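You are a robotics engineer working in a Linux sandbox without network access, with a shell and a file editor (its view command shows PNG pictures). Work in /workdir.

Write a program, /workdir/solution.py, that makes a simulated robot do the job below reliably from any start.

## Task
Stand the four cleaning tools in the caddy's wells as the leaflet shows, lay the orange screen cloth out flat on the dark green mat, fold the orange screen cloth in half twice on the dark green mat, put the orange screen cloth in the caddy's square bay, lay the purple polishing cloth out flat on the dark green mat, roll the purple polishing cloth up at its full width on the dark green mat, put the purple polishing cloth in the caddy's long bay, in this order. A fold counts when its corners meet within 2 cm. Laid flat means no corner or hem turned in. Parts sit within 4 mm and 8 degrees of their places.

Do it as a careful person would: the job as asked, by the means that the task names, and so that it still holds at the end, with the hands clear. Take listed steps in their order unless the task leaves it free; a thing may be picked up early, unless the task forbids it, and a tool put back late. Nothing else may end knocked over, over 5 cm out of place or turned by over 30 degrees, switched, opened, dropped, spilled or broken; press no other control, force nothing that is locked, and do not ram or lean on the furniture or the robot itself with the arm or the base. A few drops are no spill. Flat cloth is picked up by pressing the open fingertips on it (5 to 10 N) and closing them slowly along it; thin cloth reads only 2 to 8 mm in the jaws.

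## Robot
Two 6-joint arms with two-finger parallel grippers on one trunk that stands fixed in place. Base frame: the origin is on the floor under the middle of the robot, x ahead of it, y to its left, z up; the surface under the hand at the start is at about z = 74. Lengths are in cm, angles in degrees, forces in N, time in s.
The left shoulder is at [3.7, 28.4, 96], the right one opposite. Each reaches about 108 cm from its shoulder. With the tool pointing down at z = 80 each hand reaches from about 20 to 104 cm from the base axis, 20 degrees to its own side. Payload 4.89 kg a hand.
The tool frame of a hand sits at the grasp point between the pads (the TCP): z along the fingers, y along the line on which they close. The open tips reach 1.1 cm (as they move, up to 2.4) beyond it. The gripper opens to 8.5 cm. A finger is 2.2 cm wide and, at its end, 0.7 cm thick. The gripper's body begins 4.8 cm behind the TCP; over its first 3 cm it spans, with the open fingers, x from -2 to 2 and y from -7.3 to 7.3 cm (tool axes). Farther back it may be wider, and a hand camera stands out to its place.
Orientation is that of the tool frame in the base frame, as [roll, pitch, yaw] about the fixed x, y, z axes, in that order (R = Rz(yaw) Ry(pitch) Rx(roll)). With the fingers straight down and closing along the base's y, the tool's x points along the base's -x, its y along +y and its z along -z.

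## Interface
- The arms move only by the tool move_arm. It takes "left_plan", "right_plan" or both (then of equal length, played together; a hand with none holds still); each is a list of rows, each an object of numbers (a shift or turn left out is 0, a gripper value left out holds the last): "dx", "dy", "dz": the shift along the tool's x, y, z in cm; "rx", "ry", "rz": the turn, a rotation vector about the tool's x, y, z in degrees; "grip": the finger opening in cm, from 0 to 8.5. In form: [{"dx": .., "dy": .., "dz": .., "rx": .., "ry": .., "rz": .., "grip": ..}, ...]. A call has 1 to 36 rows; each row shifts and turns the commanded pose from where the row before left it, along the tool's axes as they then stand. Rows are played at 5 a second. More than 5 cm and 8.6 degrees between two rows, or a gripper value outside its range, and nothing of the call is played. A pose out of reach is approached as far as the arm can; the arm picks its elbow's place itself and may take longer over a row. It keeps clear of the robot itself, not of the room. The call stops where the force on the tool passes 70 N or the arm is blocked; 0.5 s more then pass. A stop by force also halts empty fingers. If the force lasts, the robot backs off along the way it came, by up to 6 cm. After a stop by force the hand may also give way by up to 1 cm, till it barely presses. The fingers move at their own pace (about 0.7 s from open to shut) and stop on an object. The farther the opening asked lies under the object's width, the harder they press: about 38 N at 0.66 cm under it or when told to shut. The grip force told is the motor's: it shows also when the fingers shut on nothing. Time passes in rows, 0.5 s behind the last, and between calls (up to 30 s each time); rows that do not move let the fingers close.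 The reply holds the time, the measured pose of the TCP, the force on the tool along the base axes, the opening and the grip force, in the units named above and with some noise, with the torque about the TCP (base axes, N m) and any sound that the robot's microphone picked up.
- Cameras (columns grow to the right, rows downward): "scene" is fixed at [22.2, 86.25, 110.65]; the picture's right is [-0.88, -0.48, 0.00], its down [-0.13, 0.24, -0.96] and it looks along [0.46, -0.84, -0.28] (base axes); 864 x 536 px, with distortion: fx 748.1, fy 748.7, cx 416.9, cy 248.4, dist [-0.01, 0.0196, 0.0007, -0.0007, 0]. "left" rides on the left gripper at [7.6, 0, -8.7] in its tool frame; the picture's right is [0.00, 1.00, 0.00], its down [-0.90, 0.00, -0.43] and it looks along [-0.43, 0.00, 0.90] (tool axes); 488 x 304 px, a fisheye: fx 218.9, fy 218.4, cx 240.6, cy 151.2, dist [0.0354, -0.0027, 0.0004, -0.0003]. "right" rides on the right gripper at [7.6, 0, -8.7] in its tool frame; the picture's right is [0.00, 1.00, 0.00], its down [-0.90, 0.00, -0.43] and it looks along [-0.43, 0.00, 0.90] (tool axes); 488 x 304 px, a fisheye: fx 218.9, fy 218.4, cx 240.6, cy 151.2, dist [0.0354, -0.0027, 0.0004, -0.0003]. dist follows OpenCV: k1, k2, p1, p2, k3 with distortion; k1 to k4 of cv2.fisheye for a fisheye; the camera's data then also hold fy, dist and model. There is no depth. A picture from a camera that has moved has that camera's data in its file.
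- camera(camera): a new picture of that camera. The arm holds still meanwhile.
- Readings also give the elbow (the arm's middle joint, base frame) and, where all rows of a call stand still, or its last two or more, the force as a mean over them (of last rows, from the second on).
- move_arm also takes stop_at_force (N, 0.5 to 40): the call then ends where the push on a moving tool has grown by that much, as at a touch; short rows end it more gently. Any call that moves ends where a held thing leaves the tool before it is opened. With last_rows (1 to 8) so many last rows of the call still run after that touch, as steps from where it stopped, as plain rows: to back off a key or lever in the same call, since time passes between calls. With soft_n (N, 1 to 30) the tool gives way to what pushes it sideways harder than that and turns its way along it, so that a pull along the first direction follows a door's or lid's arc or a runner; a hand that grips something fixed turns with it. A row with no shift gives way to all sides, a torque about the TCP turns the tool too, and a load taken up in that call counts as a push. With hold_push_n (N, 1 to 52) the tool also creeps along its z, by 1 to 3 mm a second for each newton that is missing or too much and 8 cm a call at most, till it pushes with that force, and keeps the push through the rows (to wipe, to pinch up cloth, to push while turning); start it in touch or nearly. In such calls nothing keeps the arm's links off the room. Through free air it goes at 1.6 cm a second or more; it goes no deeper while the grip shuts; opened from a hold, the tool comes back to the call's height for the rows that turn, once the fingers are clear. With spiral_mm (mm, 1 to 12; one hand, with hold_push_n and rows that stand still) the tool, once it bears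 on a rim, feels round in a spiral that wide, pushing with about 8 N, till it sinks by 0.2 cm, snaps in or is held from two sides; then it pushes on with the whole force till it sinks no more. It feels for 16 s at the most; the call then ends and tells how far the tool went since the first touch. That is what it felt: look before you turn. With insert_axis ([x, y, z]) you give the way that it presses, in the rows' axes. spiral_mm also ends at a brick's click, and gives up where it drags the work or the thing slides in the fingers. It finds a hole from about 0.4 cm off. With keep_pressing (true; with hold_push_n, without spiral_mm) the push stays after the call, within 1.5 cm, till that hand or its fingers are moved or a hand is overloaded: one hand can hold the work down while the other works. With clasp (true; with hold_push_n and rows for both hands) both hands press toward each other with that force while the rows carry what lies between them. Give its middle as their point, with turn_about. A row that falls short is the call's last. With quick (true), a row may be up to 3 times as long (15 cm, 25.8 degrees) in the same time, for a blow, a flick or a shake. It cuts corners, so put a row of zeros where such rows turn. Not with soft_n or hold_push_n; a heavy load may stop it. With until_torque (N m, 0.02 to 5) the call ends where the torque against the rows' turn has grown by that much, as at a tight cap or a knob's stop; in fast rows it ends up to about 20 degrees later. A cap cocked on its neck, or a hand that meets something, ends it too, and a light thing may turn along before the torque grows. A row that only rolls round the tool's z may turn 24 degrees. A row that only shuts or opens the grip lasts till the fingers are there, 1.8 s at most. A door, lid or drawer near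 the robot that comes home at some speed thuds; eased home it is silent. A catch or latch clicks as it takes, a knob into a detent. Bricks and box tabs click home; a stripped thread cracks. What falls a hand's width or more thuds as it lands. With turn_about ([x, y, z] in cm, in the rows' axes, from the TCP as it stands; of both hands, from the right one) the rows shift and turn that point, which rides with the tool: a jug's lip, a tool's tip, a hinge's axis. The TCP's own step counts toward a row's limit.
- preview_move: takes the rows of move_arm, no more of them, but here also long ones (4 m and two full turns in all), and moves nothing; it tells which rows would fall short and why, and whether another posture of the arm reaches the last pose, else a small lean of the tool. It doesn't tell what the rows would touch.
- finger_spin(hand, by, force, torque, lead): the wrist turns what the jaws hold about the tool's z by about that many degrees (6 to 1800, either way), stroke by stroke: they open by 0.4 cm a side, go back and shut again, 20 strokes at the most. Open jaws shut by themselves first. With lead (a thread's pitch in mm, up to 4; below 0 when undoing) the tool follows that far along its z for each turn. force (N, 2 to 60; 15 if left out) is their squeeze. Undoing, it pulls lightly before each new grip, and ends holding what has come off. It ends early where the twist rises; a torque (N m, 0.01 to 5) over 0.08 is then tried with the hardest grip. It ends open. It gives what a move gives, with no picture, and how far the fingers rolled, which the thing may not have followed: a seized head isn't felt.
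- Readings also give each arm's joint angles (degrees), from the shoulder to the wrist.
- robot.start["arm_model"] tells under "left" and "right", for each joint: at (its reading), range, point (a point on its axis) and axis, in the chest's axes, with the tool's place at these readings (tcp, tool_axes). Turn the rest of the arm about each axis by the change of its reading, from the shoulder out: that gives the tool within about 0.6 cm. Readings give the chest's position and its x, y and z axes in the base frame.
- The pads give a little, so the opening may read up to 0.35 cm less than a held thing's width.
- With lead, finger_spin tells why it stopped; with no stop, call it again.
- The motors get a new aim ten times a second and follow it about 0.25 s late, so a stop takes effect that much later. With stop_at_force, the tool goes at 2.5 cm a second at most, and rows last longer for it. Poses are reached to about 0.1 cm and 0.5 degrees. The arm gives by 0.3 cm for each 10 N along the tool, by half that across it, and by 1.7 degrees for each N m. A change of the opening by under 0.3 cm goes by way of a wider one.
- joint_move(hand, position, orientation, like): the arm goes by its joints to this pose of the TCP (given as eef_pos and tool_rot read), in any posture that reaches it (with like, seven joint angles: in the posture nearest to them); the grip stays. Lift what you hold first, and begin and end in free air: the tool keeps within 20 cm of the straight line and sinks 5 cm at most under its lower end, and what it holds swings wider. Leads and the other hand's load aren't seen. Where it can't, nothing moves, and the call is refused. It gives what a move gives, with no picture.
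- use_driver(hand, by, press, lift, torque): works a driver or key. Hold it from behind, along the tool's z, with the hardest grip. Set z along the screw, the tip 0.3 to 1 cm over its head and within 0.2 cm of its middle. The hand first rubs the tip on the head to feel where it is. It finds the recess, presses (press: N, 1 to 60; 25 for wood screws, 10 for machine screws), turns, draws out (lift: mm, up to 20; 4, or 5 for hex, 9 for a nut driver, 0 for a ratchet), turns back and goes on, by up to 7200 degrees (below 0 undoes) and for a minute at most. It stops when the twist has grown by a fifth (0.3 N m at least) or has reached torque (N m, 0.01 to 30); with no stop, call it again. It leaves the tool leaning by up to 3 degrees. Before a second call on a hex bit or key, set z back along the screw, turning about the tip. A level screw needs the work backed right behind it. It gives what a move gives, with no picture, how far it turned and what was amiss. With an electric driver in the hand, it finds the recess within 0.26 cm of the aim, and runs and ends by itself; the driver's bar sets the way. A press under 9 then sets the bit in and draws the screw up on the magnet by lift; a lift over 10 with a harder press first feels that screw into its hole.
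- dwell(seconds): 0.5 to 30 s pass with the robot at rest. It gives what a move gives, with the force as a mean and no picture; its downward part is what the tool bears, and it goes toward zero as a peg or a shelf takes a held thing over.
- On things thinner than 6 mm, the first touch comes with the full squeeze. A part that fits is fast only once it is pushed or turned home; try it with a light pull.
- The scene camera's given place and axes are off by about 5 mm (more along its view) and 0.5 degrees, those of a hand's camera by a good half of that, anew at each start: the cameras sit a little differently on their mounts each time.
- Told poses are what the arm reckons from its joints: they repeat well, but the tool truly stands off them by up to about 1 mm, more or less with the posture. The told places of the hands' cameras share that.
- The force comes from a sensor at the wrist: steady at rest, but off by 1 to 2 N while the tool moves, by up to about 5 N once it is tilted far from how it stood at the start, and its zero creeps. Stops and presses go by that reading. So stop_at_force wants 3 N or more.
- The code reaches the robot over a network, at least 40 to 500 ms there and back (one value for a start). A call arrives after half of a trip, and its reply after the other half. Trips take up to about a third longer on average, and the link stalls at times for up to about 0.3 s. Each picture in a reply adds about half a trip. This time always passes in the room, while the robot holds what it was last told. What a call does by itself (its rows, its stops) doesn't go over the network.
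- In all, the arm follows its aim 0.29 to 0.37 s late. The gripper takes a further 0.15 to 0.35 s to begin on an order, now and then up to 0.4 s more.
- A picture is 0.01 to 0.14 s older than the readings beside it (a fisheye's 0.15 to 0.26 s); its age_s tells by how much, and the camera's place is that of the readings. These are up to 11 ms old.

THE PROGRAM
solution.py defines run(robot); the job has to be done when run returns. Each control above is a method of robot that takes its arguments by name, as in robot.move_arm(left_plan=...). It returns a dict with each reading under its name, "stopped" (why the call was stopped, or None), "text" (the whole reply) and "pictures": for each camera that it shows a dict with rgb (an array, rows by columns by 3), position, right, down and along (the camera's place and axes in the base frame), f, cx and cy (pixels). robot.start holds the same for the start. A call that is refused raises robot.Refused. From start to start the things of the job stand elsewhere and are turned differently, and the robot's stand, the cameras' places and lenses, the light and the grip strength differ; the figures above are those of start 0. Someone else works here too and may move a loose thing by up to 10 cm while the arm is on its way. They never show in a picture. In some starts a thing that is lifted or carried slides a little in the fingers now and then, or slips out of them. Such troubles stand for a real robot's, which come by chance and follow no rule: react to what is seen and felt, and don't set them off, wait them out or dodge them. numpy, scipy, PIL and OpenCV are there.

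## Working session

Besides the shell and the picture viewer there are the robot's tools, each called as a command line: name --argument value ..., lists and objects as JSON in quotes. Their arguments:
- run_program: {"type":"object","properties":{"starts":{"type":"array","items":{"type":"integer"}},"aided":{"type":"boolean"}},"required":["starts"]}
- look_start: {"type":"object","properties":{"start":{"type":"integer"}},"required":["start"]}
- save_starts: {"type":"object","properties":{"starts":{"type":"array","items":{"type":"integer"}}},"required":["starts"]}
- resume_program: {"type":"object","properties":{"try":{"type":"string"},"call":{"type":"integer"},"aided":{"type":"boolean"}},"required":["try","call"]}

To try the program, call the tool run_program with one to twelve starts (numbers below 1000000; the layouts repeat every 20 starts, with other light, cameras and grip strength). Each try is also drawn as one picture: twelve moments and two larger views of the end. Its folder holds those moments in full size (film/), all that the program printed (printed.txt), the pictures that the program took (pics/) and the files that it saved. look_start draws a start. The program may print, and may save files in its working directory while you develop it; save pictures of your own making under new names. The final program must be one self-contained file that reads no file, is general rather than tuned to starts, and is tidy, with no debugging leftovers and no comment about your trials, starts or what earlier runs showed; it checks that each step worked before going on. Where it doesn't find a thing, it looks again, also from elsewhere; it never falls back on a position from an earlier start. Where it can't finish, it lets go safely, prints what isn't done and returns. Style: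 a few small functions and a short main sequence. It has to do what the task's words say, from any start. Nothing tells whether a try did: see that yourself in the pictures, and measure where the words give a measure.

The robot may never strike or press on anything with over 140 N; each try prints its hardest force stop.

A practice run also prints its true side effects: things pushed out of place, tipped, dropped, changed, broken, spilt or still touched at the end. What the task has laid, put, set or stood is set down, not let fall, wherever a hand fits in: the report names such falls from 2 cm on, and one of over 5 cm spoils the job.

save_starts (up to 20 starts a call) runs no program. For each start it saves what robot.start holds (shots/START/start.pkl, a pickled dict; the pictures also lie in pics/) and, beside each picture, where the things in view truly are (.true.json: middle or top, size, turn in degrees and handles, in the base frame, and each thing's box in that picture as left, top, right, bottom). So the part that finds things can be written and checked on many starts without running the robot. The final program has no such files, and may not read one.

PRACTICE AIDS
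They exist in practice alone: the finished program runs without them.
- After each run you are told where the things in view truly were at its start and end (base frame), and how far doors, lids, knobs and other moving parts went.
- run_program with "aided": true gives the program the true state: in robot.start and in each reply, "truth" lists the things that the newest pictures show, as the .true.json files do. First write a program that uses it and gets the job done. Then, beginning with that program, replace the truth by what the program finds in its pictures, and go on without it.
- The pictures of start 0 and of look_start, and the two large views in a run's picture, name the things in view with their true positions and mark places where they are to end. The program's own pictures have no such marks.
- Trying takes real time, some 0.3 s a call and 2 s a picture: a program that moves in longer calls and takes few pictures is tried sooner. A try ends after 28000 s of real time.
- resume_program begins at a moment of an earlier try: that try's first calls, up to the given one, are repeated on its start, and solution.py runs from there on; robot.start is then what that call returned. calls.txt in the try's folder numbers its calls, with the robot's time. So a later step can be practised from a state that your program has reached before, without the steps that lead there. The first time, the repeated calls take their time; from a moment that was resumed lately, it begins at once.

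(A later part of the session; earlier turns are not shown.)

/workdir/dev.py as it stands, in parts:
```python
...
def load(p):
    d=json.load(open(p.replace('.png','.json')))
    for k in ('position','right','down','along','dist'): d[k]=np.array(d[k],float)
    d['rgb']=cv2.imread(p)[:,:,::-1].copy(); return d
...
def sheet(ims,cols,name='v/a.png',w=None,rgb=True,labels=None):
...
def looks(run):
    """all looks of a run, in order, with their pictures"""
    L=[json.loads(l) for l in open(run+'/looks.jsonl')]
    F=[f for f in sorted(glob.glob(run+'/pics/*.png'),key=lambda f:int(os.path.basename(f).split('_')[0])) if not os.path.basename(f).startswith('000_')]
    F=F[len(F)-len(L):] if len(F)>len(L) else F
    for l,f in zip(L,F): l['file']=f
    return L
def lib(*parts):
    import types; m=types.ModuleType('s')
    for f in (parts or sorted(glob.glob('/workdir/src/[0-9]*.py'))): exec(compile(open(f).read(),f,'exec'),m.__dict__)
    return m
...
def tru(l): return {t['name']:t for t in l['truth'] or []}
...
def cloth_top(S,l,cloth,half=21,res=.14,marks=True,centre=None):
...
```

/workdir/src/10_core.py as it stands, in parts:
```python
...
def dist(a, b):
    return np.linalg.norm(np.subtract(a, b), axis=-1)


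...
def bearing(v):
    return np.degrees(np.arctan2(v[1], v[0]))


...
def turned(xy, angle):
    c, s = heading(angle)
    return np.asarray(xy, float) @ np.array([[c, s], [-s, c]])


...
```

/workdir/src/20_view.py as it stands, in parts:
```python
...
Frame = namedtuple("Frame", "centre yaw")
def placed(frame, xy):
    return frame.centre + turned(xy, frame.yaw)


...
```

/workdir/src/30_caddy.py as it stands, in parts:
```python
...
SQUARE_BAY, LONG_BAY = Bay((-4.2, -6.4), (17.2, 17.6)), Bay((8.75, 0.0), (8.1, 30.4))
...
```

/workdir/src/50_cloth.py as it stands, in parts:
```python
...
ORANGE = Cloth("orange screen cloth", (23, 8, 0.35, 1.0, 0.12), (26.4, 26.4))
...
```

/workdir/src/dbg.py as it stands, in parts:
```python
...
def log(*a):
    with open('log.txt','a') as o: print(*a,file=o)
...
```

run_program --starts '[21,22,23,24,26,27,28,29,30,33,34,37]' --aided true

```text
start 21: the program ran to its end; ended at 1435 s after 589 calls; force stops 0; side effects: none; picture: runs/048_start21/film.png
truly, at the start (base frame, cm): cleaning caddy middle [79.8, -43.9, 75.7], turned 26.0 degrees; swab tube middle [76.2, -18.6, 78.2], turned 27.0 degrees; screen cleaner bottle middle [69.8, -4.2, 80.2], turned -138.0 degrees; keyboard brush middle [65.6, -19.6, 80.0], turned -68.0 degrees; air blower middle [81.3, -11.4, 80.3], turned 174.0 degrees; orange screen cloth middle [68.9, 36.1, 76.7], its own corners [[69.9, 37.5, 74.1], [72.6, 29.4, 74.1], [74.0, 28.1, 74.1], [63.6, 41.3, 76.3]], 15% lying open; dark green mat top [74.8, 2.0, 74.0], turned -90.0 degrees; caddy's square bay top [78.9, -51.5, 74.4], turned 26.0 degrees; purple polishing cloth middle [89.1, 42.1, 75.8], its own corners [[83.8, 39.5, 74.1], [88.1, 31.8, 76.5], [95.6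, 36.1, 74.2], [89.2, 51.7, 74.1]], 31% lying open; caddy's long bay top [87.7, -40.1, 74.4], turned 26.0 degrees
truly, at the end (base frame, cm): cleaning caddy middle [79.8, -43.9, 75.7], turned 26.0 degrees; swab tube middle [71.8, -41.8, 78.6], turned 27.0 degrees; screen cleaner bottle middle [65.4, -37.3, 80.6], turned -138.0 degrees; keyboard brush middle [79.1, -38.3, 80.4], turned -68.0 degrees; air blower middle [72.8, -34.3, 80.7], turned -165.0 degrees; orange screen cloth middle [80.0, -51.3, 75.2], its own corners [[87.9, -49.9, 78.4], [88.4, -49.0, 77.3], [86.4, -55.0, 75.5], [87.3, -56.2, 74.9]], 28% lying open; dark green mat top [74.8, 2.0, 74.0], turned -90.0 degrees; caddy's square bay top [78.9, -51.5, 74.4], turned 26.0 degrees; purple polishing cloth middle [74.4, -0.2, 74.3], its own corners [[85.3, -18.9, 74.6], [63.5, -14.2, 74.1], [62.7, 16.3, 75.1], [86.8, 16.0, 74.1]], 91% lying open; caddy's long bay top [87.7, -40.1, 74.4], turned 26.0 degrees
Stopped, because the purple polishing cloth would not lie flat. Not done: standing the tools in their wells; folding and stowing the orange cloth; rolling and stowing the purple cloth.

start 22: the program ran to its end; ended at 1408 s after 586 calls; force stops 0; side effects: none; picture: runs/048_start22/film.png
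truly, at the start (base frame, cm): cleaning caddy middle [73.5, -53.9, 75.7], turned -83.0 degrees; swab tube middle [74.9, -35.2, 78.2], turned 59.0 degrees; screen cleaner bottle middle [56.1, -11.0, 80.2], turned 67.0 degrees; keyboard brush middle [62.3, -25.3, 80.0], turned -96.0 degrees; air blower middle [75.1, -11.6, 80.3], turned 6.0 degrees; orange screen cloth middle [60.1, 30.3, 75.9], its own corners [[62.0, 32.5, 74.1], [66.4, 24.0, 74.1], [60.7, 19.6, 78.1], [50.6, 35.0, 74.1]], 31% lying open; dark green mat top [69.8, -3.0, 74.0], turned -90.0 degrees; caddy's square bay top [66.7, -50.6, 74.4], turned -83.0 degrees; purple polishing cloth middle [82.9, 28.0, 75.7], its own corners [[78.0, 26.1, 74.1], [80.6, 16.6, 74.1], [89.4, 21.3, 75.1], [85.7, 34.3, 74.1]], 32% lying open; caddy's long bay top [74.6, -62.6, 74.4], turned -83.0 degrees
truly, at the end (base frame, cm): cleaning caddy middle [73.5, -53.9, 75.7], turned -83.0 degrees; swab tube middle [78.1, -47.0, 78.6], turned 59.0 degrees; screen cleaner bottle middle [84.6, -42.3, 80.6], turned 67.0 degrees; keyboard brush middle [79.1, -55.2, 80.4], turned -96.0 degrees; air blower middle [85.0, -50.4, 80.7], turned 36.0 degrees; orange screen cloth middle [64.0, 0.3, 74.3], its own corners [[52.0, -13.5, 74.1], [76.6, -11.4, 75.2], [75.5, 14.3, 74.4], [51.5, 11.0, 74.1]], 95% lying open; dark green mat top [69.8, -3.0, 74.0], turned -90.0 degrees; caddy's square bay top [66.6, -50.6, 74.4], turned -83.0 degrees; purple polishing cloth middle [82.8, 28.0, 75.6], its own corners [[78.0, 26.1, 74.1], [80.4, 16.0, 74.1], [89.1, 21.2, 74.3], [86.0, 34.4, 74.1]], 33% lying open; caddy's long bay top [74.6, -62.6, 74.4], turned -83.0 degrees
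Stopped, because the orange screen cloth would not lie flat. Not done: standing the tools in their wells; folding and stowing the orange cloth; rolling and stowing the purple cloth.

start 23: the program ran to its end; ended at 976 s after 475 calls; force stops 0; side effects: none; picture: runs/048_start23/film.png
truly, at the start (base frame, cm): cleaning caddy middle [65.0, -50.5, 75.7], turned -11.0 degrees; swab tube middle [56.2, -8.7, 78.2], turned -101.0 degrees; screen cleaner bottle middle [44.2, -15.2, 80.2], turned -6.0 degrees; keyboard brush middle [63.8, -26.7, 80.0], turned -86.0 degrees; air blower middle [60.2, -18.9, 80.3], turned -165.0 degrees; orange screen cloth middle [53.6, 33.8, 76.2], its own corners [[56.2, 34.4, 74.1], [57.6, 26.8, 74.1], [57.4, 25.1, 74.1], [46.6, 41.1, 74.1]], 20% lying open; dark green mat top [59.8, -3.0, 74.0], turned -90.0 degrees; caddy's square bay top [59.7, -56.0, 74.4], turned -11.0 degrees; purple polishing cloth middle [81.8, 25.9, 75.8], its own corners [[75.7, 25.4, 74.1], [76.1, 15.3, 74.1], [85.3, 16.9, 74.1], [88.4, 30.3, 74.5]], 34% lying open; caddy's long bay top [73.6, -52.1, 74.4], turned -11.0 degrees
truly, at the end (base frame, cm): cleaning caddy middle [65.0, -50.5, 75.7], turned -11.0 degrees; swab tube middle [59.8, -44.0, 78.6], turned -101.0 degrees; screen cleaner bottle middle [57.4, -36.5, 80.6], turned -16.0 degrees; keyboard brush middle [67.9, -45.5, 80.4], turned -87.0 degrees; air blower middle [65.2, -38.5, 80.7], turned 175.0 degrees; orange screen cloth middle [59.5, -56.2, 75.0], its own corners [[51.1, -59.8, 74.6], [51.9, -60.6, 74.8], [52.2, -60.7, 74.6], [52.6, -61.2, 75.5]], 25% lying open; dark green mat top [59.8, -3.0, 74.0], turned -90.0 degrees; caddy's square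 bay top [59.7, -56.0, 74.4], turned -11.0 degrees; purple polishing cloth middle [73.0, -53.4, 75.8], its own corners [[79.2, -42.9, 74.5], [74.1, -65.6, 75.4], [73.2, -65.6, 75.0], [75.5, -42.8, 76.1]], 20% lying open; caddy's long bay top [73.6, -52.1, 74.4], turned -11.0 degrees; leaflet middle [93.7, -28.0, 87.3], turned -95.0 degrees
Stopped, because END. Not done: standing the tools in their wells; folding and stowing the orange cloth; rolling and stowing the purple cloth.

start 24: the program ran to its end; ended at 1405 s after 605 calls; force stops 0; side effects: none; picture: runs/048_start24/film.png
truly, at the start (base frame, cm): cleaning caddy middle [78.3, -47.0, 75.7], turned 3.0 degrees; swab tube middle [59.9, -19.0, 78.2], turned -124.0 degrees; screen cleaner bottle middle [65.7, -10.1, 80.2], turned -139.0 degrees; keyboard brush middle [60.9, -28.4, 80.0], turned -51.0 degrees; air blower middle [78.0, -5.3, 80.3], turned -49.0 degrees; orange screen cloth middle [64.0, 30.2, 76.1], its own corners [[66.3, 29.8, 74.1], [65.4, 21.4, 74.1], [64.4, 19.7, 74.1], [57.3, 38.8, 74.1]], 26% lying open; dark green mat top [69.8, -3.0, 74.0], turned -90.0 degrees; caddy's square bay top [74.5, -53.6, 74.4], turned 3.0 degrees; purple polishing cloth middle [85.0, 31.0, 75.8], its own corners [[81.0, 29.3, 74.1], [84.3, 19.6, 74.1], [89.9, 25.6, 76.0], [88.1, 40.0, 74.1]], 29% lying open; caddy's long bay top [87.1, -46.5, 74.4], turned 3.0 degrees; leaflet middle [104.6, -20.3, 87.3], turned -87.0 degrees
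truly, at the end (base frame, cm): cleaning caddy middle [78.2, -47.1, 75.7], turned 3.0 degrees; swab tube middle [71.7, -42.0, 78.6], turned -124.0 degrees; screen cleaner bottle middle [67.6, -35.2, 80.6], turned -139.0 degrees; keyboard brush middle [79.9, -41.6, 80.4], turned -52.0 degrees; air blower middle [75.6, -35.4, 80.7], turned -50.0 degrees; orange screen cloth middle [71.4, -0.1, 74.2], its own corners [[58.6, 13.3, 74.3], [84.4, 12.8, 74.9], [84.3, -13.6, 74.1], [58.2, -12.8, 74.3]], 98% lying open; dark green mat top [69.8, -3.0, 74.0], turned -90.0 degrees; caddy's square bay top [74.3, -53.7, 74.4], turned 3.0 degrees; purple polishing cloth middle [85.0, 31.0, 75.8], its own corners [[81.0, 29.3, 74.1], [84.3, 19.6, 74.1], [89.9, 25.6, 76.0], [88.1, 40.0, 74.1]], 29% lying open; caddy's long bay top [87.0, -46.7, 74.4], turned 3.0 degrees; leaflet middle [104.6, -20.3, 87.3], turned -87.0 degrees
Stopped, because the orange screen cloth would not lie flat. Not done: standing the tools in their wells; folding and stowing the orange cloth; rolling and stowing the purple cloth.

start 26: the program ran to its end; ended at 1283 s after 530 calls; force stops 0; side effects: none; picture: runs/048_start26/film.png
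truly, at the start (base frame, cm): cleaning caddy middle [56.6, -46.6, 75.7], turned -126.0 degrees; swab tube middle [46.9, -5.4, 78.2], turned 106.0 degrees; screen cleaner bottle middle [63.6, -13.6, 80.2], turned 27.0 degrees; keyboard brush middle [43.9, -21.9, 80.0], turned -63.0 degrees; air blower middle [64.3, 8.2, 80.3], turned -87.0 degrees; orange screen cloth middle [45.6, 26.4, 76.1], its own corners [[48.2, 26.7, 74.1], [45.8, 18.7, 74.1], [48.2, 16.8, 74.1], [39.9, 35.7, 74.1]], 23% lying open; dark green mat top [54.8, 2.0, 74.0], turned -90.0 degrees; caddy's square bay top [53.9, -39.5, 74.4], turned -126.0 degrees; purple polishing cloth middle [68.0, 31.7, 75.9], its own corners [[63.9, 30.1, 74.1], [67.4, 20.6, 74.3], [73.2, 26.0, 76.0], [68.1, 41.2, 76.5]], 28% lying open; caddy's long bay top [51.5, -53.7, 74.4], turned -126.0 degrees; leaflet middle [90.3, -26.1, 87.3], turned -87.0 degrees
truly, at the end (base frame, cm): cleaning caddy middle [56.6, -46.6, 75.7], turned -126.0 degrees; swab tube middle [64.6, -44.7, 78.6], turned 106.0 degrees; screen cleaner bottle middle [72.5, -45.7, 80.6], turned 27.0 degrees; keyboard brush middle [59.8, -51.4, 80.4], turned -64.0 degrees; air blower middle [67.4, -51.9, 80.7], turned -97.0 degrees; orange screen cloth middle [54.5, -37.6, 75.0], its own corners [[54.2, -29.8, 75.3], [54.8, -29.6, 76.1], [54.1, -29.1, 76.0], [52.2, -28.4, 74.5]], 28% lying open; dark green mat top [54.8, 2.0, 74.0], turned -90.0 degrees; caddy's square bay top [53.9, -39.5, 74.4], turned -126.0 degrees; purple polishing cloth middle [68.0, 31.7, 75.9], its own corners [[63.9, 30.1, 74.1], [67.4, 20.6, 74.3], [73.2, 26.0, 76.0], [68.1, 41.2, 76.5]], 28% lying open; caddy's long bay top [51.5, -53.7, 74.4], turned -126.0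 degrees; leaflet middle [90.3, -26.1, 87.3], turned -87.0 degrees
Stopped, because END. Not done: standing the tools in their wells; folding and stowing the orange cloth; rolling and stowing the purple cloth.

start 27: the program ran to its end; ended at 1269 s after 522 calls; force stops 0; side effects: none; picture: runs/048_start27/film.png
truly, at the start (base frame, cm): cleaning caddy middle [61.0, -35.4, 75.7], turned -109.0 degrees; swab tube middle [62.9, 6.6, 78.2], turned 144.0 degrees; screen cleaner bottle middle [41.5, -13.8, 80.2], turned -135.0 degrees; keyboard brush middle [55.9, -8.4, 80.0], turned -77.0 degrees; air blower middle [75.5, 14.3, 80.3], turned -41.0 degrees; orange screen cloth middle [50.4, 41.8, 76.0], its own corners [[53.0, 43.0, 74.1], [54.8, 34.8, 74.1], [51.3, 31.0, 77.7], [42.7, 48.5, 74.1]], 30% lying open; dark green mat top [54.8, 12.0, 74.0], turned -90.0 degrees; caddy's square bay top [56.4, -29.3, 74.4], turned -109.0 degrees; purple polishing cloth middle [74.0, 49.7, 75.8], its own corners [[68.7, 49.0, 74.1], [72.3, 38.8, 74.1], [78.4, 43.1, 74.8], [80.6, 57.9, 74.1]], 29% lying open; caddy's long bay top [58.2, -43.7, 74.4], turned -109.0 degrees; leaflet middle [92.2, -10.0, 87.3], turned -90.0 degrees
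truly, at the end (base frame, cm): cleaning caddy middle [60.8, -35.2, 75.7], turned -109.0 degrees; swab tube middle [68.0, -31.0, 78.6], turned 145.0 degrees; screen cleaner bottle middle [75.7, -29.7, 80.6], turned -135.0 degrees; keyboard brush middle [65.2, -38.8, 80.4], turned -77.0 degrees; air blower middle [72.6, -37.2, 80.7], turned -40.0 degrees; orange screen cloth middle [53.6, -28.6, 75.1], its own corners [[49.6, -20.3, 77.6], [49.3, -21.2, 77.7], [50.3, -22.7, 75.9], [51.6, -22.8, 74.9]], 28% lying open; dark green mat top [54.8, 12.0, 74.0], turned -90.0 degrees; caddy's square bay top [56.1, -29.2, 74.4], turned -109.0 degrees; purple polishing cloth middle [74.0, 49.7, 75.8], its own corners [[68.7, 49.0, 74.1], [72.3, 38.8, 74.1], [78.4, 43.1, 74.8], [80.6, 57.9, 74.1]], 29% lying open; caddy's long bay top [58.0, -43.5, 74.4], turned -109.0 degrees
Stopped, because END. Not done: standing the tools in their wells; folding and stowing the orange cloth; rolling and stowing the purple cloth.

start 28: the program ran to its end; ended at 1313 s after 564 calls; force stops 0; side effects: none; picture: runs/048_start28/film.png
truly, at the start (base frame, cm): cleaning caddy middle [62.7, -36.7, 75.7], turned -172.0 degrees; swab tube middle [76.2, -16.2, 78.2], turned -56.0 degrees; screen cleaner bottle middle [64.4, 6.5, 80.2], turned 0.0 degrees; keyboard brush middle [62.3, -14.1, 80.0], turned -79.0 degrees; air blower middle [47.6, -10.6, 80.3], turned -88.0 degrees; orange screen cloth middle [55.4, 34.0, 76.3], its own corners [[57.3, 34.7, 74.1], [61.0, 27.7, 74.1], [52.3, 24.3, 74.1], [53.4, 41.5, 74.1]], 22% lying open; dark green mat top [59.8, 7.0, 74.0], turned -90.0 degrees; caddy's square bay top [66.0, -29.8, 74.4], turned -172.0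 degrees; purple polishing cloth middle [78.5, 41.3, 75.8], its own corners [[74.3, 37.8, 74.1], [80.7, 29.9, 74.3], [85.7, 36.7, 74.3], [78.2, 52.3, 74.1]], 31% lying open; caddy's long bay top [54.0, -37.9, 74.4], turned -172.0 degrees
truly, at the end (base frame, cm): cleaning caddy middle [62.8, -35.2, 75.7], turned -172.0 degrees; swab tube middle [69.7, -39.7, 78.6], turned -56.0 degrees; screen cleaner bottle middle [74.6, -46.1, 80.6], turned 0.0 degrees; keyboard brush middle [61.5, -40.9, 80.4], turned -78.0 degrees; air blower middle [66.6, -46.7, 80.7], turned -87.0 degrees; orange screen cloth middle [64.5, -25.4, 75.2], its own corners [[67.7, -20.7, 78.0], [65.2, -20.8, 77.9], [68.5, -19.9, 76.0], [69.3, -20.0, 75.9]], 26% lying open; dark green mat top [59.8, 7.0, 74.0], turned -90.0 degrees; caddy's square bay top [66.0, -28.3, 74.4], turned -172.0 degrees; purple polishing cloth middle [78.5, 41.3, 75.8], its own corners [[74.3, 37.8, 74.1], [80.7, 29.9, 74.3], [85.7, 36.7, 74.3], [78.2, 52.3, 74.1]], 31% lying open; caddy's long bay top [54.2, -36.5, 74.4], turned -172.0 degrees; leaflet middle [93.1, -23.0, 87.3], turned -81.0 degrees
Stopped, because END. Not done: standing the tools in their wells; folding and stowing the orange cloth; rolling and stowing the purple cloth.

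start 29: the program ran to its end; ended at 1505 s after 626 calls; force stops 0; side effects: none; picture: runs/048_start29/film.png
truly, at the start (base frame, cm): cleaning caddy middle [72.6, -38.5, 75.7], turned 42.0 degrees; swab tube middle [73.7, 8.4, 78.2], turned -65.0 degrees; screen cleaner bottle middle [87.1, -6.2, 80.2], turned -12.0 degrees; keyboard brush middle [66.5, -14.4, 80.0], turned -122.0 degrees; air blower middle [92.3, -12.8, 80.3], turned -95.0 degrees; orange screen cloth middle [62.6, 47.3, 76.0], its own corners [[64.3, 49.6, 74.1], [68.8, 41.8, 74.1], [69.0, 38.3, 76.2], [52.9, 51.4, 74.1]], 27% lying open; dark green mat top [69.8, 12.0, 74.0], turned -90.0 degrees; caddy's square bay top [73.7, -46.1, 74.4], turned 42.0 degrees; purple polishing cloth middle [86.8, 42.4, 75.7], its own corners [[81.3, 42.2, 74.1], [84.4, 32.5, 74.1], [90.2, 34.7, 75.4], [93.2, 49.5, 74.1]], 29% lying open; caddy's long bay top [79.1, -32.6, 74.4], turned 42.0 degrees
truly, at the end (base frame, cm): cleaning caddy middle [72.6, -38.5, 75.7], turned 42.0 degrees; swab tube middle [64.3, -38.7, 78.6], turned -65.0 degrees; screen cleaner bottle middle [56.8, -36.1, 80.6], turned -12.0 degrees; keyboard brush middle [70.4, -33.1, 80.4], turned -121.0 degrees; air blower middle [63.2, -31.2, 80.7], turned -105.0 degrees; orange screen cloth middle [74.5, -44.2, 75.2], its own corners [[82.3, -49.9, 74.5], [80.5, -40.4, 79.0], [80.6, -40.2, 79.0], [82.3, -45.2, 75.2]], 30% lying open; dark green mat top [69.8, 12.0, 74.0], turned -90.0 degrees; caddy's square bay top [73.7, -46.1, 74.4], turned 42.0 degrees; purple polishing cloth middle [86.8, 42.4, 75.7], its own corners [[81.3, 42.2, 74.1], [84.4, 32.5, 74.1], [90.2, 34.7, 75.4], [93.2, 49.5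, 74.1]], 29% lying open; caddy's long bay top [79.1, -32.6, 74.4], turned 42.0 degrees
Stopped, because END. Not done: standing the tools in their wells; folding and stowing the orange cloth; rolling and stowing the purple cloth.

start 30: the program ran to its end; ended at 927 s after 436 calls; force stops 0; side effects: none; picture: runs/048_start30/film.png
truly, at the start (base frame, cm): cleaning caddy middle [77.5, -52.0, 75.7], turned 75.0 degrees; swab tube middle [74.0, -17.7, 78.2], turned 89.0 degrees; screen cleaner bottle middle [67.9, -13.0, 80.2], turned -8.0 degrees; keyboard brush middle [73.9, -29.0, 80.0], turned -90.0 degrees; air blower middle [83.9, -13.9, 80.3], turned 35.0 degrees; orange screen cloth middle [63.6, 32.0, 76.2], its own corners [[64.7, 33.2, 74.1], [67.5, 25.5, 74.1], [67.2, 22.1, 77.2], [54.8, 38.3, 74.1]], 24% lying open; dark green mat top [69.8, -3.0, 74.0], turned -90.0 degrees; caddy's square bay top [82.5, -57.7, 74.4], turned 75.0 degrees; purple polishing cloth middle [84.3, 31.5, 75.6], its own corners [[77.8, 29.9, 74.1], [80.9, 20.4, 76.2], [88.5, 22.2, 74.3], [94.4, 39.7, 74.1]], 36% lying open; caddy's long bay top [79.8, -43.6, 74.4], turned 75.0 degrees
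truly, at the end (base frame, cm): cleaning caddy middle [77.5, -52.0, 75.7], turned 75.0 degrees; swab tube middle [70.6, -56.6, 78.6], turned 89.0 degrees; screen cleaner bottle middle [62.8, -58.4, 80.6], turned -8.0 degrees; keyboard brush middle [72.7, -48.6, 80.4], turned -89.0 degrees; air blower middle [65.5, -50.9, 80.7], turned 45.0 degrees; orange screen cloth middle [83.0, -55.9, 75.0], its own corners [[89.6, -50.8, 76.7], [90.1, -51.4, 76.5], [90.2, -51.0, 75.5], [88.7, -50.5, 76.7]], 26% lying open; dark green mat top [69.8, -3.0, 74.0], turned -90.0 degrees; caddy's square bay top [82.5, -57.7, 74.4], turned 75.0 degrees; purple polishing cloth middle [81.3, -43.8, 76.3], its own corners [[70.6, -38.3, 74.8], [91.3, -48.1, 74.5], [92.2, -47.6, 74.7], [72.9, -43.3, 74.7]], 20% lying open; caddy's long bay top [79.8, -43.6, 74.4], turned 75.0 degrees; leaflet middle [107.2, -25.0, 87.3], turned -90.0 degrees
Stopped, because the purple polishing cloth was not found. Not done: standing the tools in their wells; folding and stowing the orange cloth; rolling and stowing the purple cloth.

start 33: the program ran to its end; ended at 1399 s after 572 calls; force stops 0; side effects: none; picture: runs/048_start33/film.png
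truly, at the start (base frame, cm): cleaning caddy middle [70.4, -39.9, 75.7], turned 13.0 degrees; swab tube middle [55.9, -5.5, 78.2], turned 91.0 degrees; screen cleaner bottle middle [84.0, -12.9, 80.2], turned 78.0 degrees; keyboard brush middle [61.2, -18.4, 80.0], turned -108.0 degrees; air blower middle [75.2, -10.1, 80.3], turned 107.0 degrees; orange screen cloth middle [61.7, 40.3, 76.2], its own corners [[64.0, 40.3, 74.1], [62.0, 31.5, 74.1], [59.5, 32.8, 74.6], [56.0, 49.4, 74.1]], 19% lying open; dark green mat top [69.8, 7.0, 74.0], turned -90.0 degrees; caddy's square bay top [67.7, -47.1, 74.4], turned 13.0 degrees; purple polishing cloth middle [86.2, 35.0, 75.9], its own corners [[81.6, 34.4, 74.1], [85.8, 25.0, 74.1], [93.4, 28.2, 74.1], [87.1, 35.3, 81.4]], 29% lying open; caddy's long bay top [78.9, -38.0, 74.4], turned 13.0 degrees
truly, at the end (base frame, cm): cleaning caddy middle [70.4, -39.9, 75.7], turned 13.0 degrees; swab tube middle [63.1, -36.0, 78.6], turned 92.0 degrees; screen cleaner bottle middle [57.9, -30.1, 80.6], turned 78.0 degrees; keyboard brush middle [71.1, -34.2, 80.4], turned -108.0 degrees; air blower middle [65.8, -28.9, 80.7], turned 57.0 degrees; orange screen cloth middle [68.6, -46.8, 75.0], its own corners [[77.0, -51.2, 75.5], [74.1, -53.0, 75.9], [71.7, -51.5, 76.3], [76.9, -49.5, 75.8]], 29% lying open; dark green mat top [69.8, 7.0, 74.0], turned -90.0 degrees; caddy's square bay top [67.7, -47.1, 74.4], turned 13.0 degrees; purple polishing cloth middle [78.9, -39.4, 76.0], its own corners [[79.7, -51.2, 74.5], [77.2, -31.1, 74.5], [77.7, -27.3, 76.0], [82.5, -50.5, 77.1]], 20% lying open; caddy's long bay top [78.9, -38.0, 74.4], turned 13.0 degrees; leaflet middle [104.9, -7.6, 87.3], turned -89.0 degrees
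Stopped, because END. Not done: standing the tools in their wells; folding and stowing the orange cloth; rolling and stowing the purple cloth.

start 34: the program ran to its end; ended at 1479 s after 647 calls; force stops 0; side effects: none; picture: runs/048_start34/film.png
truly, at the start (base frame, cm): cleaning caddy middle [67.0, -48.9, 75.7], turned -104.0 degrees; swab tube middle [68.1, -14.6, 78.2], turned 92.0 degrees; screen cleaner bottle middle [67.0, -21.9, 80.2], turned -141.0 degrees; keyboard brush middle [62.9, -28.6, 80.0], turned -86.0 degrees; air blower middle [76.1, -8.4, 80.3], turned 62.0 degrees; orange screen cloth middle [55.5, 26.0, 76.1], its own corners [[57.5, 26.0, 74.1], [54.5, 17.5, 74.1], [55.7, 18.1, 74.3], [48.9, 35.0, 74.1]], 19% lying open; dark green mat top [64.8, -3.0, 74.0], turned -90.0 degrees; caddy's square bay top [61.8, -43.3, 74.4], turned -104.0 degrees; purple polishing cloth middle [83.0, 26.4, 75.9], its own corners [[76.5, 25.1, 74.1], [76.6, 17.5, 76.4], [88.2, 18.7, 74.3], [93.1, 37.1, 74.1]], 32% lying open; caddy's long bay top [65.0, -57.4, 74.4], turned -104.0 degrees
truly, at the end (base frame, cm): cleaning caddy middle [67.0, -48.9, 75.7], turned -104.0 degrees; swab tube middle [73.7, -44.1, 78.6], turned 51.0 degrees; screen cleaner bottle middle [81.4, -42.0, 80.6], turned -152.0 degrees; keyboard brush middle [71.8, -52.2, 80.4], turned -86.0 degrees; air blower middle [78.9, -49.8, 80.7], turned 72.0 degrees; orange screen cloth middle [62.4, -42.7, 75.0], its own corners [[57.6, -35.6, 74.7], [60.4, -34.2, 75.4], [56.8, -36.2, 74.5], [58.7, -36.4, 75.2]], 27% lying open; dark green mat top [64.8, -3.0, 74.0], turned -90.0 degrees; caddy's square bay top [61.8, -43.3, 74.4], turned -104.0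 degrees; purple polishing cloth middle [83.0, 26.4, 75.9], its own corners [[76.5, 25.1, 74.1], [76.6, 17.5, 76.4], [88.2, 18.7, 74.3], [93.1, 37.1, 74.1]], 32% lying open; caddy's long bay top [65.0, -57.4, 74.4], turned -104.0 degrees; leaflet middle [98.4, -33.0, 87.3], turned -94.0 degrees
Stopped, because END. Not done: standing the tools in their wells; folding and stowing the orange cloth; rolling and stowing the purple cloth.

start 37: the program ran to its end; ended at 1420 s after 551 calls; force stops 0; side effects: none; picture: runs/048_start37/film.png
truly, at the start (base frame, cm): cleaning caddy middle [67.2, -53.9, 75.7], turned 70.0 degrees; swab tube middle [58.7, -22.0, 78.2], turned 135.0 degrees; screen cleaner bottle middle [68.3, -31.5, 80.2], turned 11.0 degrees; keyboard brush middle [54.5, -30.5, 80.0], turned -77.0 degrees; air blower middle [66.3, -9.0, 80.3], turned 154.0 degrees; orange screen cloth middle [58.8, 24.4, 76.2], its own corners [[59.9, 26.1, 74.1], [63.0, 18.4, 74.1], [65.6, 15.9, 75.1], [47.6, 30.1, 74.2]], 27% lying open; dark green mat top [64.8, -8.0, 74.0], turned -90.0 degrees; caddy's square bay top [71.7, -60.1, 74.4], turned 70.0 degrees; purple polishing cloth middle [84.6, 20.8, 75.5], its own corners [[78.4, 17.8, 74.1], [82.8, 8.8, 74.1], [90.9, 12.2, 74.1], [93.3, 28.5, 74.1]], 39% lying open; caddy's long bay top [70.2, -45.7, 74.4], turned 70.0 degrees; leaflet middle [98.3, -35.9, 87.3], turned -91.0 degrees
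truly, at the end (base frame, cm): cleaning caddy middle [66.9, -54.5, 75.7], turned 69.0 degrees; swab tube middle [59.5, -58.3, 78.6], turned 135.0 degrees; screen cleaner bottle middle [51.8, -59.4, 80.6], turned 10.0 degrees; keyboard brush middle [62.5, -50.8, 80.4], turned -78.0 degrees; air blower middle [55.2, -52.1, 80.7], turned 163.0 degrees; orange screen cloth middle [71.4, -59.9, 75.0], its own corners [[78.8, -57.8, 75.8], [80.2, -58.7, 75.3], [79.5, -55.9, 74.7], [76.7, -54.6, 75.9]], 30% lying open; dark green mat top [64.8, -8.0, 74.0], turned -90.0 degrees; caddy's square bay top [71.3, -60.7, 74.4], turned 69.0 degrees; purple polishing cloth middle [61.7, -6.2, 75.0], its own corners [[46.7, 7.5, 74.1], [50.7, -11.6, 75.1], [75.5, -13.2, 74.9], [78.9, -0.2, 74.1]], 64% lying open; caddy's long bay top [70.0, -46.3, 74.4], turned 69.0 degrees
Stopped, because the purple polishing cloth would not lie flat. Not done: standing the tools in their wells; folding and stowing the orange cloth; rolling and stowing the purple cloth.
```

```bash
cd /workdir; cat > lc.py <<'E'
import sys,re
from dev import *
S=lib()
# lc.py RUN tags: per cycle corner offsets by layer in the packet's frame (x towards crease 1, y towards loose side)
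f=lambda v:'('+','.join(f'{x:.1f}' for x in v)+')'
for run in sorted(glob.glob(f'runs/{sys.argv[1]}_*'),key=lambda d:int(d.split('start')[1])):
  L={l['n']:l for l in looks(run)}; var='';pin=''; order=None
  for line in open(run+'/log.txt'):
    m=re.match(r'\[(\d+)s/\d+ p(\d+)\] (.*)',line)
    if not m: continue
    n=int(m[2])-1; r=m[3]
    if r.startswith('VAR'): var=eval(r[4:])
    if r.startswith('pinched'): pin=r[8:].split('] ')[0]+']'
    if r.startswith('AHEAD'): ahead=float(r[6:])
    t=tru(L[n]).get(S.ORANGE.name) if n in L and L[n]['cloth']==S.ORANGE.name else None
    if not t: continue
    K=np.array(t['own_corners'])
    if r.startswith('FLAT'): F=K; order=None
    tag=(r.split()+[''])[1] if r.startswith(('ACT','SNAP')) else 'FELT' if r.startswith('FELT') else ''
    if tag=='folded' and order is None:
        fw=np.sign(t['centre'][0]-K[:,0].mean()); order=[int(np.argmax((F-F.mean(0))[:,:2]@(np.array(d)*[fw,1]))) for d in ((1,1),(-1,1),(-1,-1),(1,-1))]
        G=F[order]; head=f"{run[-2:]} fw{fw:+.0f} diag {S.dist(G[1],G[3])-S.dist(G[0],G[2]):.1f} z{f(G[:,2]-74.1)}"
    if tag in sys.argv[2].split(','):
        K=K[order]; sp=f"{S.dist(K[:,None,:2],K[:,:2]).max():.1f}/{S.dist(K[:,None],K).max():.1f}"; ex=r[11:].split(']')[0] if tag=='FELT' else pin
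        if S.dist(K[0],K[3])>22 and S.dist(K[1],K[2])>22: print(head,n,'L',f((K[1]-K[0])*[fw,1,1]),'R',f((K[2]-K[3])*[fw,1,1]))
        elif tag in('folded',) or L[n]['hand']=='left': print('  ',n,tag[:4],*[f((K[i]-K[0])*[fw,1,1]) for i in (1,2,3)],sp,ex)
        else:
            cad=S.Frame(*pickle.load(open(run+'/state.pkl','rb'))[2]); mid=S.placed(cad,S.SQUARE_BAY.middle)
            K=np.c_[S.turned(K[:,:2]-mid,-ahead+S.bearing([fw,-1]))*[fw,1],K[:,2]-74.4]
            print('      ',n,tag[:4],f(K[0]),'|',*[f(K[i]-K[0]) for i in (1,2,3)],sp,ex,var.get('inner') if tag=='bay' and var else '')
E
python3 lc.py 048 folded,bay
```

```text
21 fw+1 diag 2.6 z(1.7,0.9,0.0,0.4) 67 L (-0.2,0.8,1.2) R (-0.5,0.9,0.0)
   68 fold (-0.2,0.7,0.7) (0.2,0.7,0.9) (0.2,-0.5,1.8) 1.3/1.9 [0.84]
       74 bay (-9.6,1.9,2.9) | (0.8,0.6,1.1) (4.2,6.0,-2.4) (4.5,4.5,-1.8) 7.3/7.7 [0.31] 5
22 fw+1 diag 1.0 z(1.3,0.5,0.0,1.0) 44 L (-0.1,0.3,0.8) R (-0.5,0.4,0.4)
   45 fold (-0.2,0.2,0.6) (0.4,1.1,2.4) (1.0,-4.7,1.6) 5.8/5.9 [0.85]
       51 bay (-9.5,1.2,2.7) | (0.6,2.1,-0.3) (1.9,2.7,0.5) (2.0,2.5,0.8) 3.3/3.3 [0.35] 4.2
22 fw+1 diag 0.7 z(0.0,0.0,0.1,0.0) 67 L (-1.2,-0.8,-0.1) R (0.1,-0.3,0.2)
   68 fold (-1.1,-0.8,-0.2) (-0.3,1.3,1.3) (-0.5,-0.5,1.0) 2.2/2.7 [0.4]
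       74 bay (-6.8,5.0,0.3) | (-0.7,-0.5,0.5) (0.7,0.8,0.6) (0.4,0.2,0.6) 1.9/1.9 [0.35] 5
23 fw+1 diag 0.6 z(0.0,0.1,0.2,0.4) 45 L (0.1,0.2,0.2) R (0.0,-0.1,0.2)
   46 fold (0.0,0.2,0.2) (0.4,1.5,0.4) (-0.1,-0.2,1.7) 1.8/2.2 [0.44]
       52 bay (-6.0,6.5,0.2) | (0.1,0.3,0.2) (0.8,1.3,0.1) (-0.4,-0.5,1.0) 2.1/2.3 [0.36] 4.2
24 fw-1 diag 0.1 z(0.1,0.0,0.1,0.5) 45 L (-0.1,-0.5,0.1) R (0.1,0.1,0.6)
   46 fold (-0.1,-0.5,0.1) (3.2,1.2,1.1) (1.4,-1.4,4.2) 3.7/4.6 [0.41]
       52 bay (-8.6,3.0,1.6) | (0.2,0.4,0.0) (0.4,2.0,-0.2) (0.3,0.1,0.4) 2.1/2.1 [0.41] 5
24 fw-1 diag 0.3 z(0.0,0.0,0.1,0.0) 71 L (0.4,0.6,0.0) R (-0.7,0.6,0.2)
   72 fold (0.5,0.4,0.0) (1.3,1.4,1.3) (2.0,0.9,1.7) 2.2/2.8 [0.44]
       78 bay (-8.8,2.1,2.8) | (-0.2,1.2,-0.1) (0.4,3.0,-0.5) (0.2,2.1,-0.5) 3.1/3.1 [0.41] 4.2
26 fw-1 diag -0.8 z(0.0,0.3,0.6,0.7) 45 L (-0.8,-0.6,0.5) R (-1.0,0.4,1.7)
   46 fold (-0.7,-0.6,0.6) (1.4,1.9,0.5) (1.1,-0.2,1.4) 3.3/3.3 [0.87]
       52 bay (-6.1,6.2,0.1) | (-0.2,0.9,0.4) (-0.5,0.6,1.4) (-1.0,-0.5,1.5) 1.6/2.0 [0.36] 4.2
26 fw+1 diag 0.8 z(0.4,0.1,1.1,0.0) 67 L (-0.3,-0.3,0.5) R (0.0,0.8,0.9)
   68 fold (-0.3,-0.3,0.3) (0.2,0.4,1.1) (0.2,-2.1,2.2) 2.5/3.0 [0.39]
       74 bay (-9.3,-0.7,3.9) | (0.4,1.4,0.3) (0.5,3.8,-1.5) (0.8,2.3,-1.3) 3.8/4.1 [0.39] 5
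26 fw+1 diag 0.4 z(0.7,0.0,0.9,0.0) 89 L (-2.0,2.8,0.0) R (-0.4,0.8,1.1)
   90 fold (-1.6,4.3,0.0) (-1.1,4.1,0.1) (-0.6,3.8,0.7) 4.6/4.6 [0.39]
       96 bay (-7.7,8.0,0.1) | (1.9,0.5,2.0) (2.9,0.6,2.1) (2.4,-0.1,1.7) 3.0/3.6 [0.28] 4.2
27 fw-1 diag 0.4 z(0.0,1.5,0.9,1.4) 49 L (-0.0,-1.2,1.6) R (2.3,0.3,1.2)
   50 fold (-0.0,-1.0,1.4) (2.7,0.1,0.4) (0.3,-2.8,3.1) 3.8/4.6 [0.48]
       56 bay (-8.5,1.2,3.6) | (1.5,2.3,-1.0) (3.1,5.7,-3.5) (2.0,3.6,-0.5) 6.5/7.4 [0.32] 4.2
   90 fold (-0.3,0.0,0.1) (0.8,-21.1,0.4) (0.6,-26.5,-0.7) 26.5/26.5 [0.19, 0.16]
   91 fold (-0.3,0.0,0.1) (1.0,-3.5,-0.5) (0.8,-1.7,2.6) 3.7/3.8 [0.32]
       97 bay (-8.8,4.3,3.3) | (0.0,0.9,0.0) (2.3,-0.6,-2.8) (1.8,-1.2,-1.5) 2.7/3.9 [0.38] 5
28 fw+1 diag -0.1 z(0.0,0.0,0.3,0.3) 59 L (-2.2,0.2,-0.4) R (-0.7,-0.6,0.4)
   60 fold (-2.2,0.1,-0.4) (-2.4,0.1,1.3) (-1.9,-2.5,1.4) 3.1/3.4 [0.46]
       66 bay (-8.7,1.5,2.3) | (-1.4,0.9,1.0) (0.1,3.5,-0.9) (1.2,0.5,-0.5) 3.5/3.6 [0.34] 5
28 fw+1 diag -0.0 z(0.0,1.1,0.0,1.2) 90 L (-0.1,-0.2,0.7) R (0.4,-0.1,0.8)
   91 fold (-0.1,-0.1,0.3) (1.2,1.0,0.6) (0.7,-1.2,1.2) 2.3/2.3 [0.46]
       97 bay (-8.2,0.1,3.7) | (0.2,1.6,0.0) (0.6,3.8,-1.8) (0.8,3.3,-1.7) 3.8/4.2 [0.42] 4.2
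29 fw+1 diag 1.3 z(0.6,0.1,1.3,0.1) 54 L (-0.2,0.8,0.1) R (-1.5,1.8,1.2)
   55 fold (-0.3,0.6,0.1) (5.8,-0.7,0.5) (3.3,0.9,2.4) 6.2/6.2 [0.31]
       61 bay (-6.8,7.1,0.4) | (0.9,0.7,-0.3) (7.2,-2.1,0.1) (5.6,0.9,1.5) 7.5/7.5 [0.39] 5
29 fw+1 diag -0.2 z(0.4,0.0,1.2,0.5) 104 L (-0.4,-1.5,0.3) R (1.9,-1.4,1.1)
   105 fold (-0.6,-1.5,0.3) (3.6,1.5,0.4) (0.9,-1.1,0.7) 5.2/5.2 [0.31]
       111 bay (-9.0,0.3,4.6) | (0.2,0.1,0.0) (5.3,8.3,-4.5) (2.1,4.8,-3.8) 9.8/10.8 [0.36] 4.2
30 fw+1 diag 1.3 z(0.8,0.1,0.0,0.0) 46 L (-1.1,1.6,0.7) R (-0.3,0.5,0.1)
   47 fold (-1.3,1.4,0.6) (-1.2,2.1,1.3) (-1.0,1.6,2.0) 2.4/2.7 [0.52]
       53 bay (-8.7,4.0,2.3) | (0.1,1.6,-1.2) (0.5,1.6,-0.2) (0.1,0.9,0.0) 1.7/2.0 [0.52] 4.2
33 fw+1 diag 0.7 z(0.0,0.0,0.0,2.0) 63 L (-0.4,0.5,0.1) R (1.5,0.5,0.0)
   64 fold (-0.4,0.4,0.2) (1.7,0.5,1.7) (2.6,-2.2,3.3) 4.0/5.0 [0.46]
       70 bay (-8.5,4.3,1.4) | (0.7,1.8,-0.2) (3.6,2.9,0.2) (5.8,0.7,0.3) 5.9/5.9 [0.34] 5
34 fw+1 diag 1.3 z(0.2,0.3,0.0,0.0) 47 L (2.1,1.0,0.5) R (0.4,1.0,0.5)
   48 fold (2.0,1.1,0.7) (2.5,1.6,0.9) (2.2,1.0,1.8) 3.0/3.1 [0.6]
       54 bay (-8.9,4.9,2.3) | (1.9,2.0,-1.7) (4.7,3.4,-1.8) (4.0,2.9,-1.6) 5.8/6.1 [0.28] 4.2
34 fw+1 diag 2.5 z(0.0,0.3,0.0,0.0) 77 L (-0.3,0.5,0.5) R (0.8,2.0,0.0)
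   78 fold (-0.1,0.5,0.7) (1.7,-0.1,1.5) (0.7,1.1,1.7) 1.9/2.3 [0.32]
       84 bay (-8.7,0.3,2.9) | (-0.0,2.3,-0.1) (1.9,2.9,-1.3) (1.1,3.2,-0.7) 3.5/3.7 [0.52] 5
34 fw-1 diag 2.8 z(0.0,0.0,0.0,0.0) 102 L (2.1,2.9,-0.2) R (0.4,2.1,-1.6)
   103 fold (2.0,2.9,-0.3) (2.7,0.3,0.6) (3.3,2.1,-0.1) 3.9/3.9 [0.32]
       109 bay (-8.2,3.6,1.0) | (2.8,3.0,-0.9) (2.4,1.2,0.0) (2.2,2.1,-0.7) 4.1/4.2 [0.52] 4.2
37 fw+1 diag 2.1 z(0.0,0.2,0.1,1.0) 48 L (-1.0,1.3,0.2) R (0.4,0.4,0.4)
   49 fold (-1.0,1.2,0.1) (-0.8,1.7,0.4) (-0.9,-0.8,2.6) 2.5/3.3 [0.33]
       55 bay (-7.5,2.7,1.6) | (0.2,3.2,-1.3) (2.5,4.8,-0.6) (2.3,3.1,0.0) 5.4/5.4 [0.33] 5
```

```bash
cd /workdir && cat > cy.py <<'E'
import sys,re
from dev import *
S=lib(); ims=[];lab=[]
# cy.py RUN start:n,n.. ...
for a in sys.argv[2:]:
    s,ns=a.split(':'); L=looks(f'runs/{sys.argv[1]}_start{s}')
    for n in ns.split(','):
        l=L[int(n)]; C=S.PURPLE if 'purple' in l['cloth'] else S.ORANGE; t=tru(l).get(C.name); h=float(os.environ.get('H',15))
        ims.append(cloth_top(S,l,C,h,h/float(os.environ.get('W',100)),marks='M' in os.environ,centre=np.array(t['centre'][:2]) if t else None)); lab.append(s+':'+n)
sheet(ims,int(os.environ.get('N',6)),labels=lab)
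E
python3 cy.py 048 26:88,89,90 27:48,49,50 28:58,59,60 29:53,54,55 29:103,104,105 34:46,47,48 34:101,102,103 24:44,45,46
```

```text
(no output)
```

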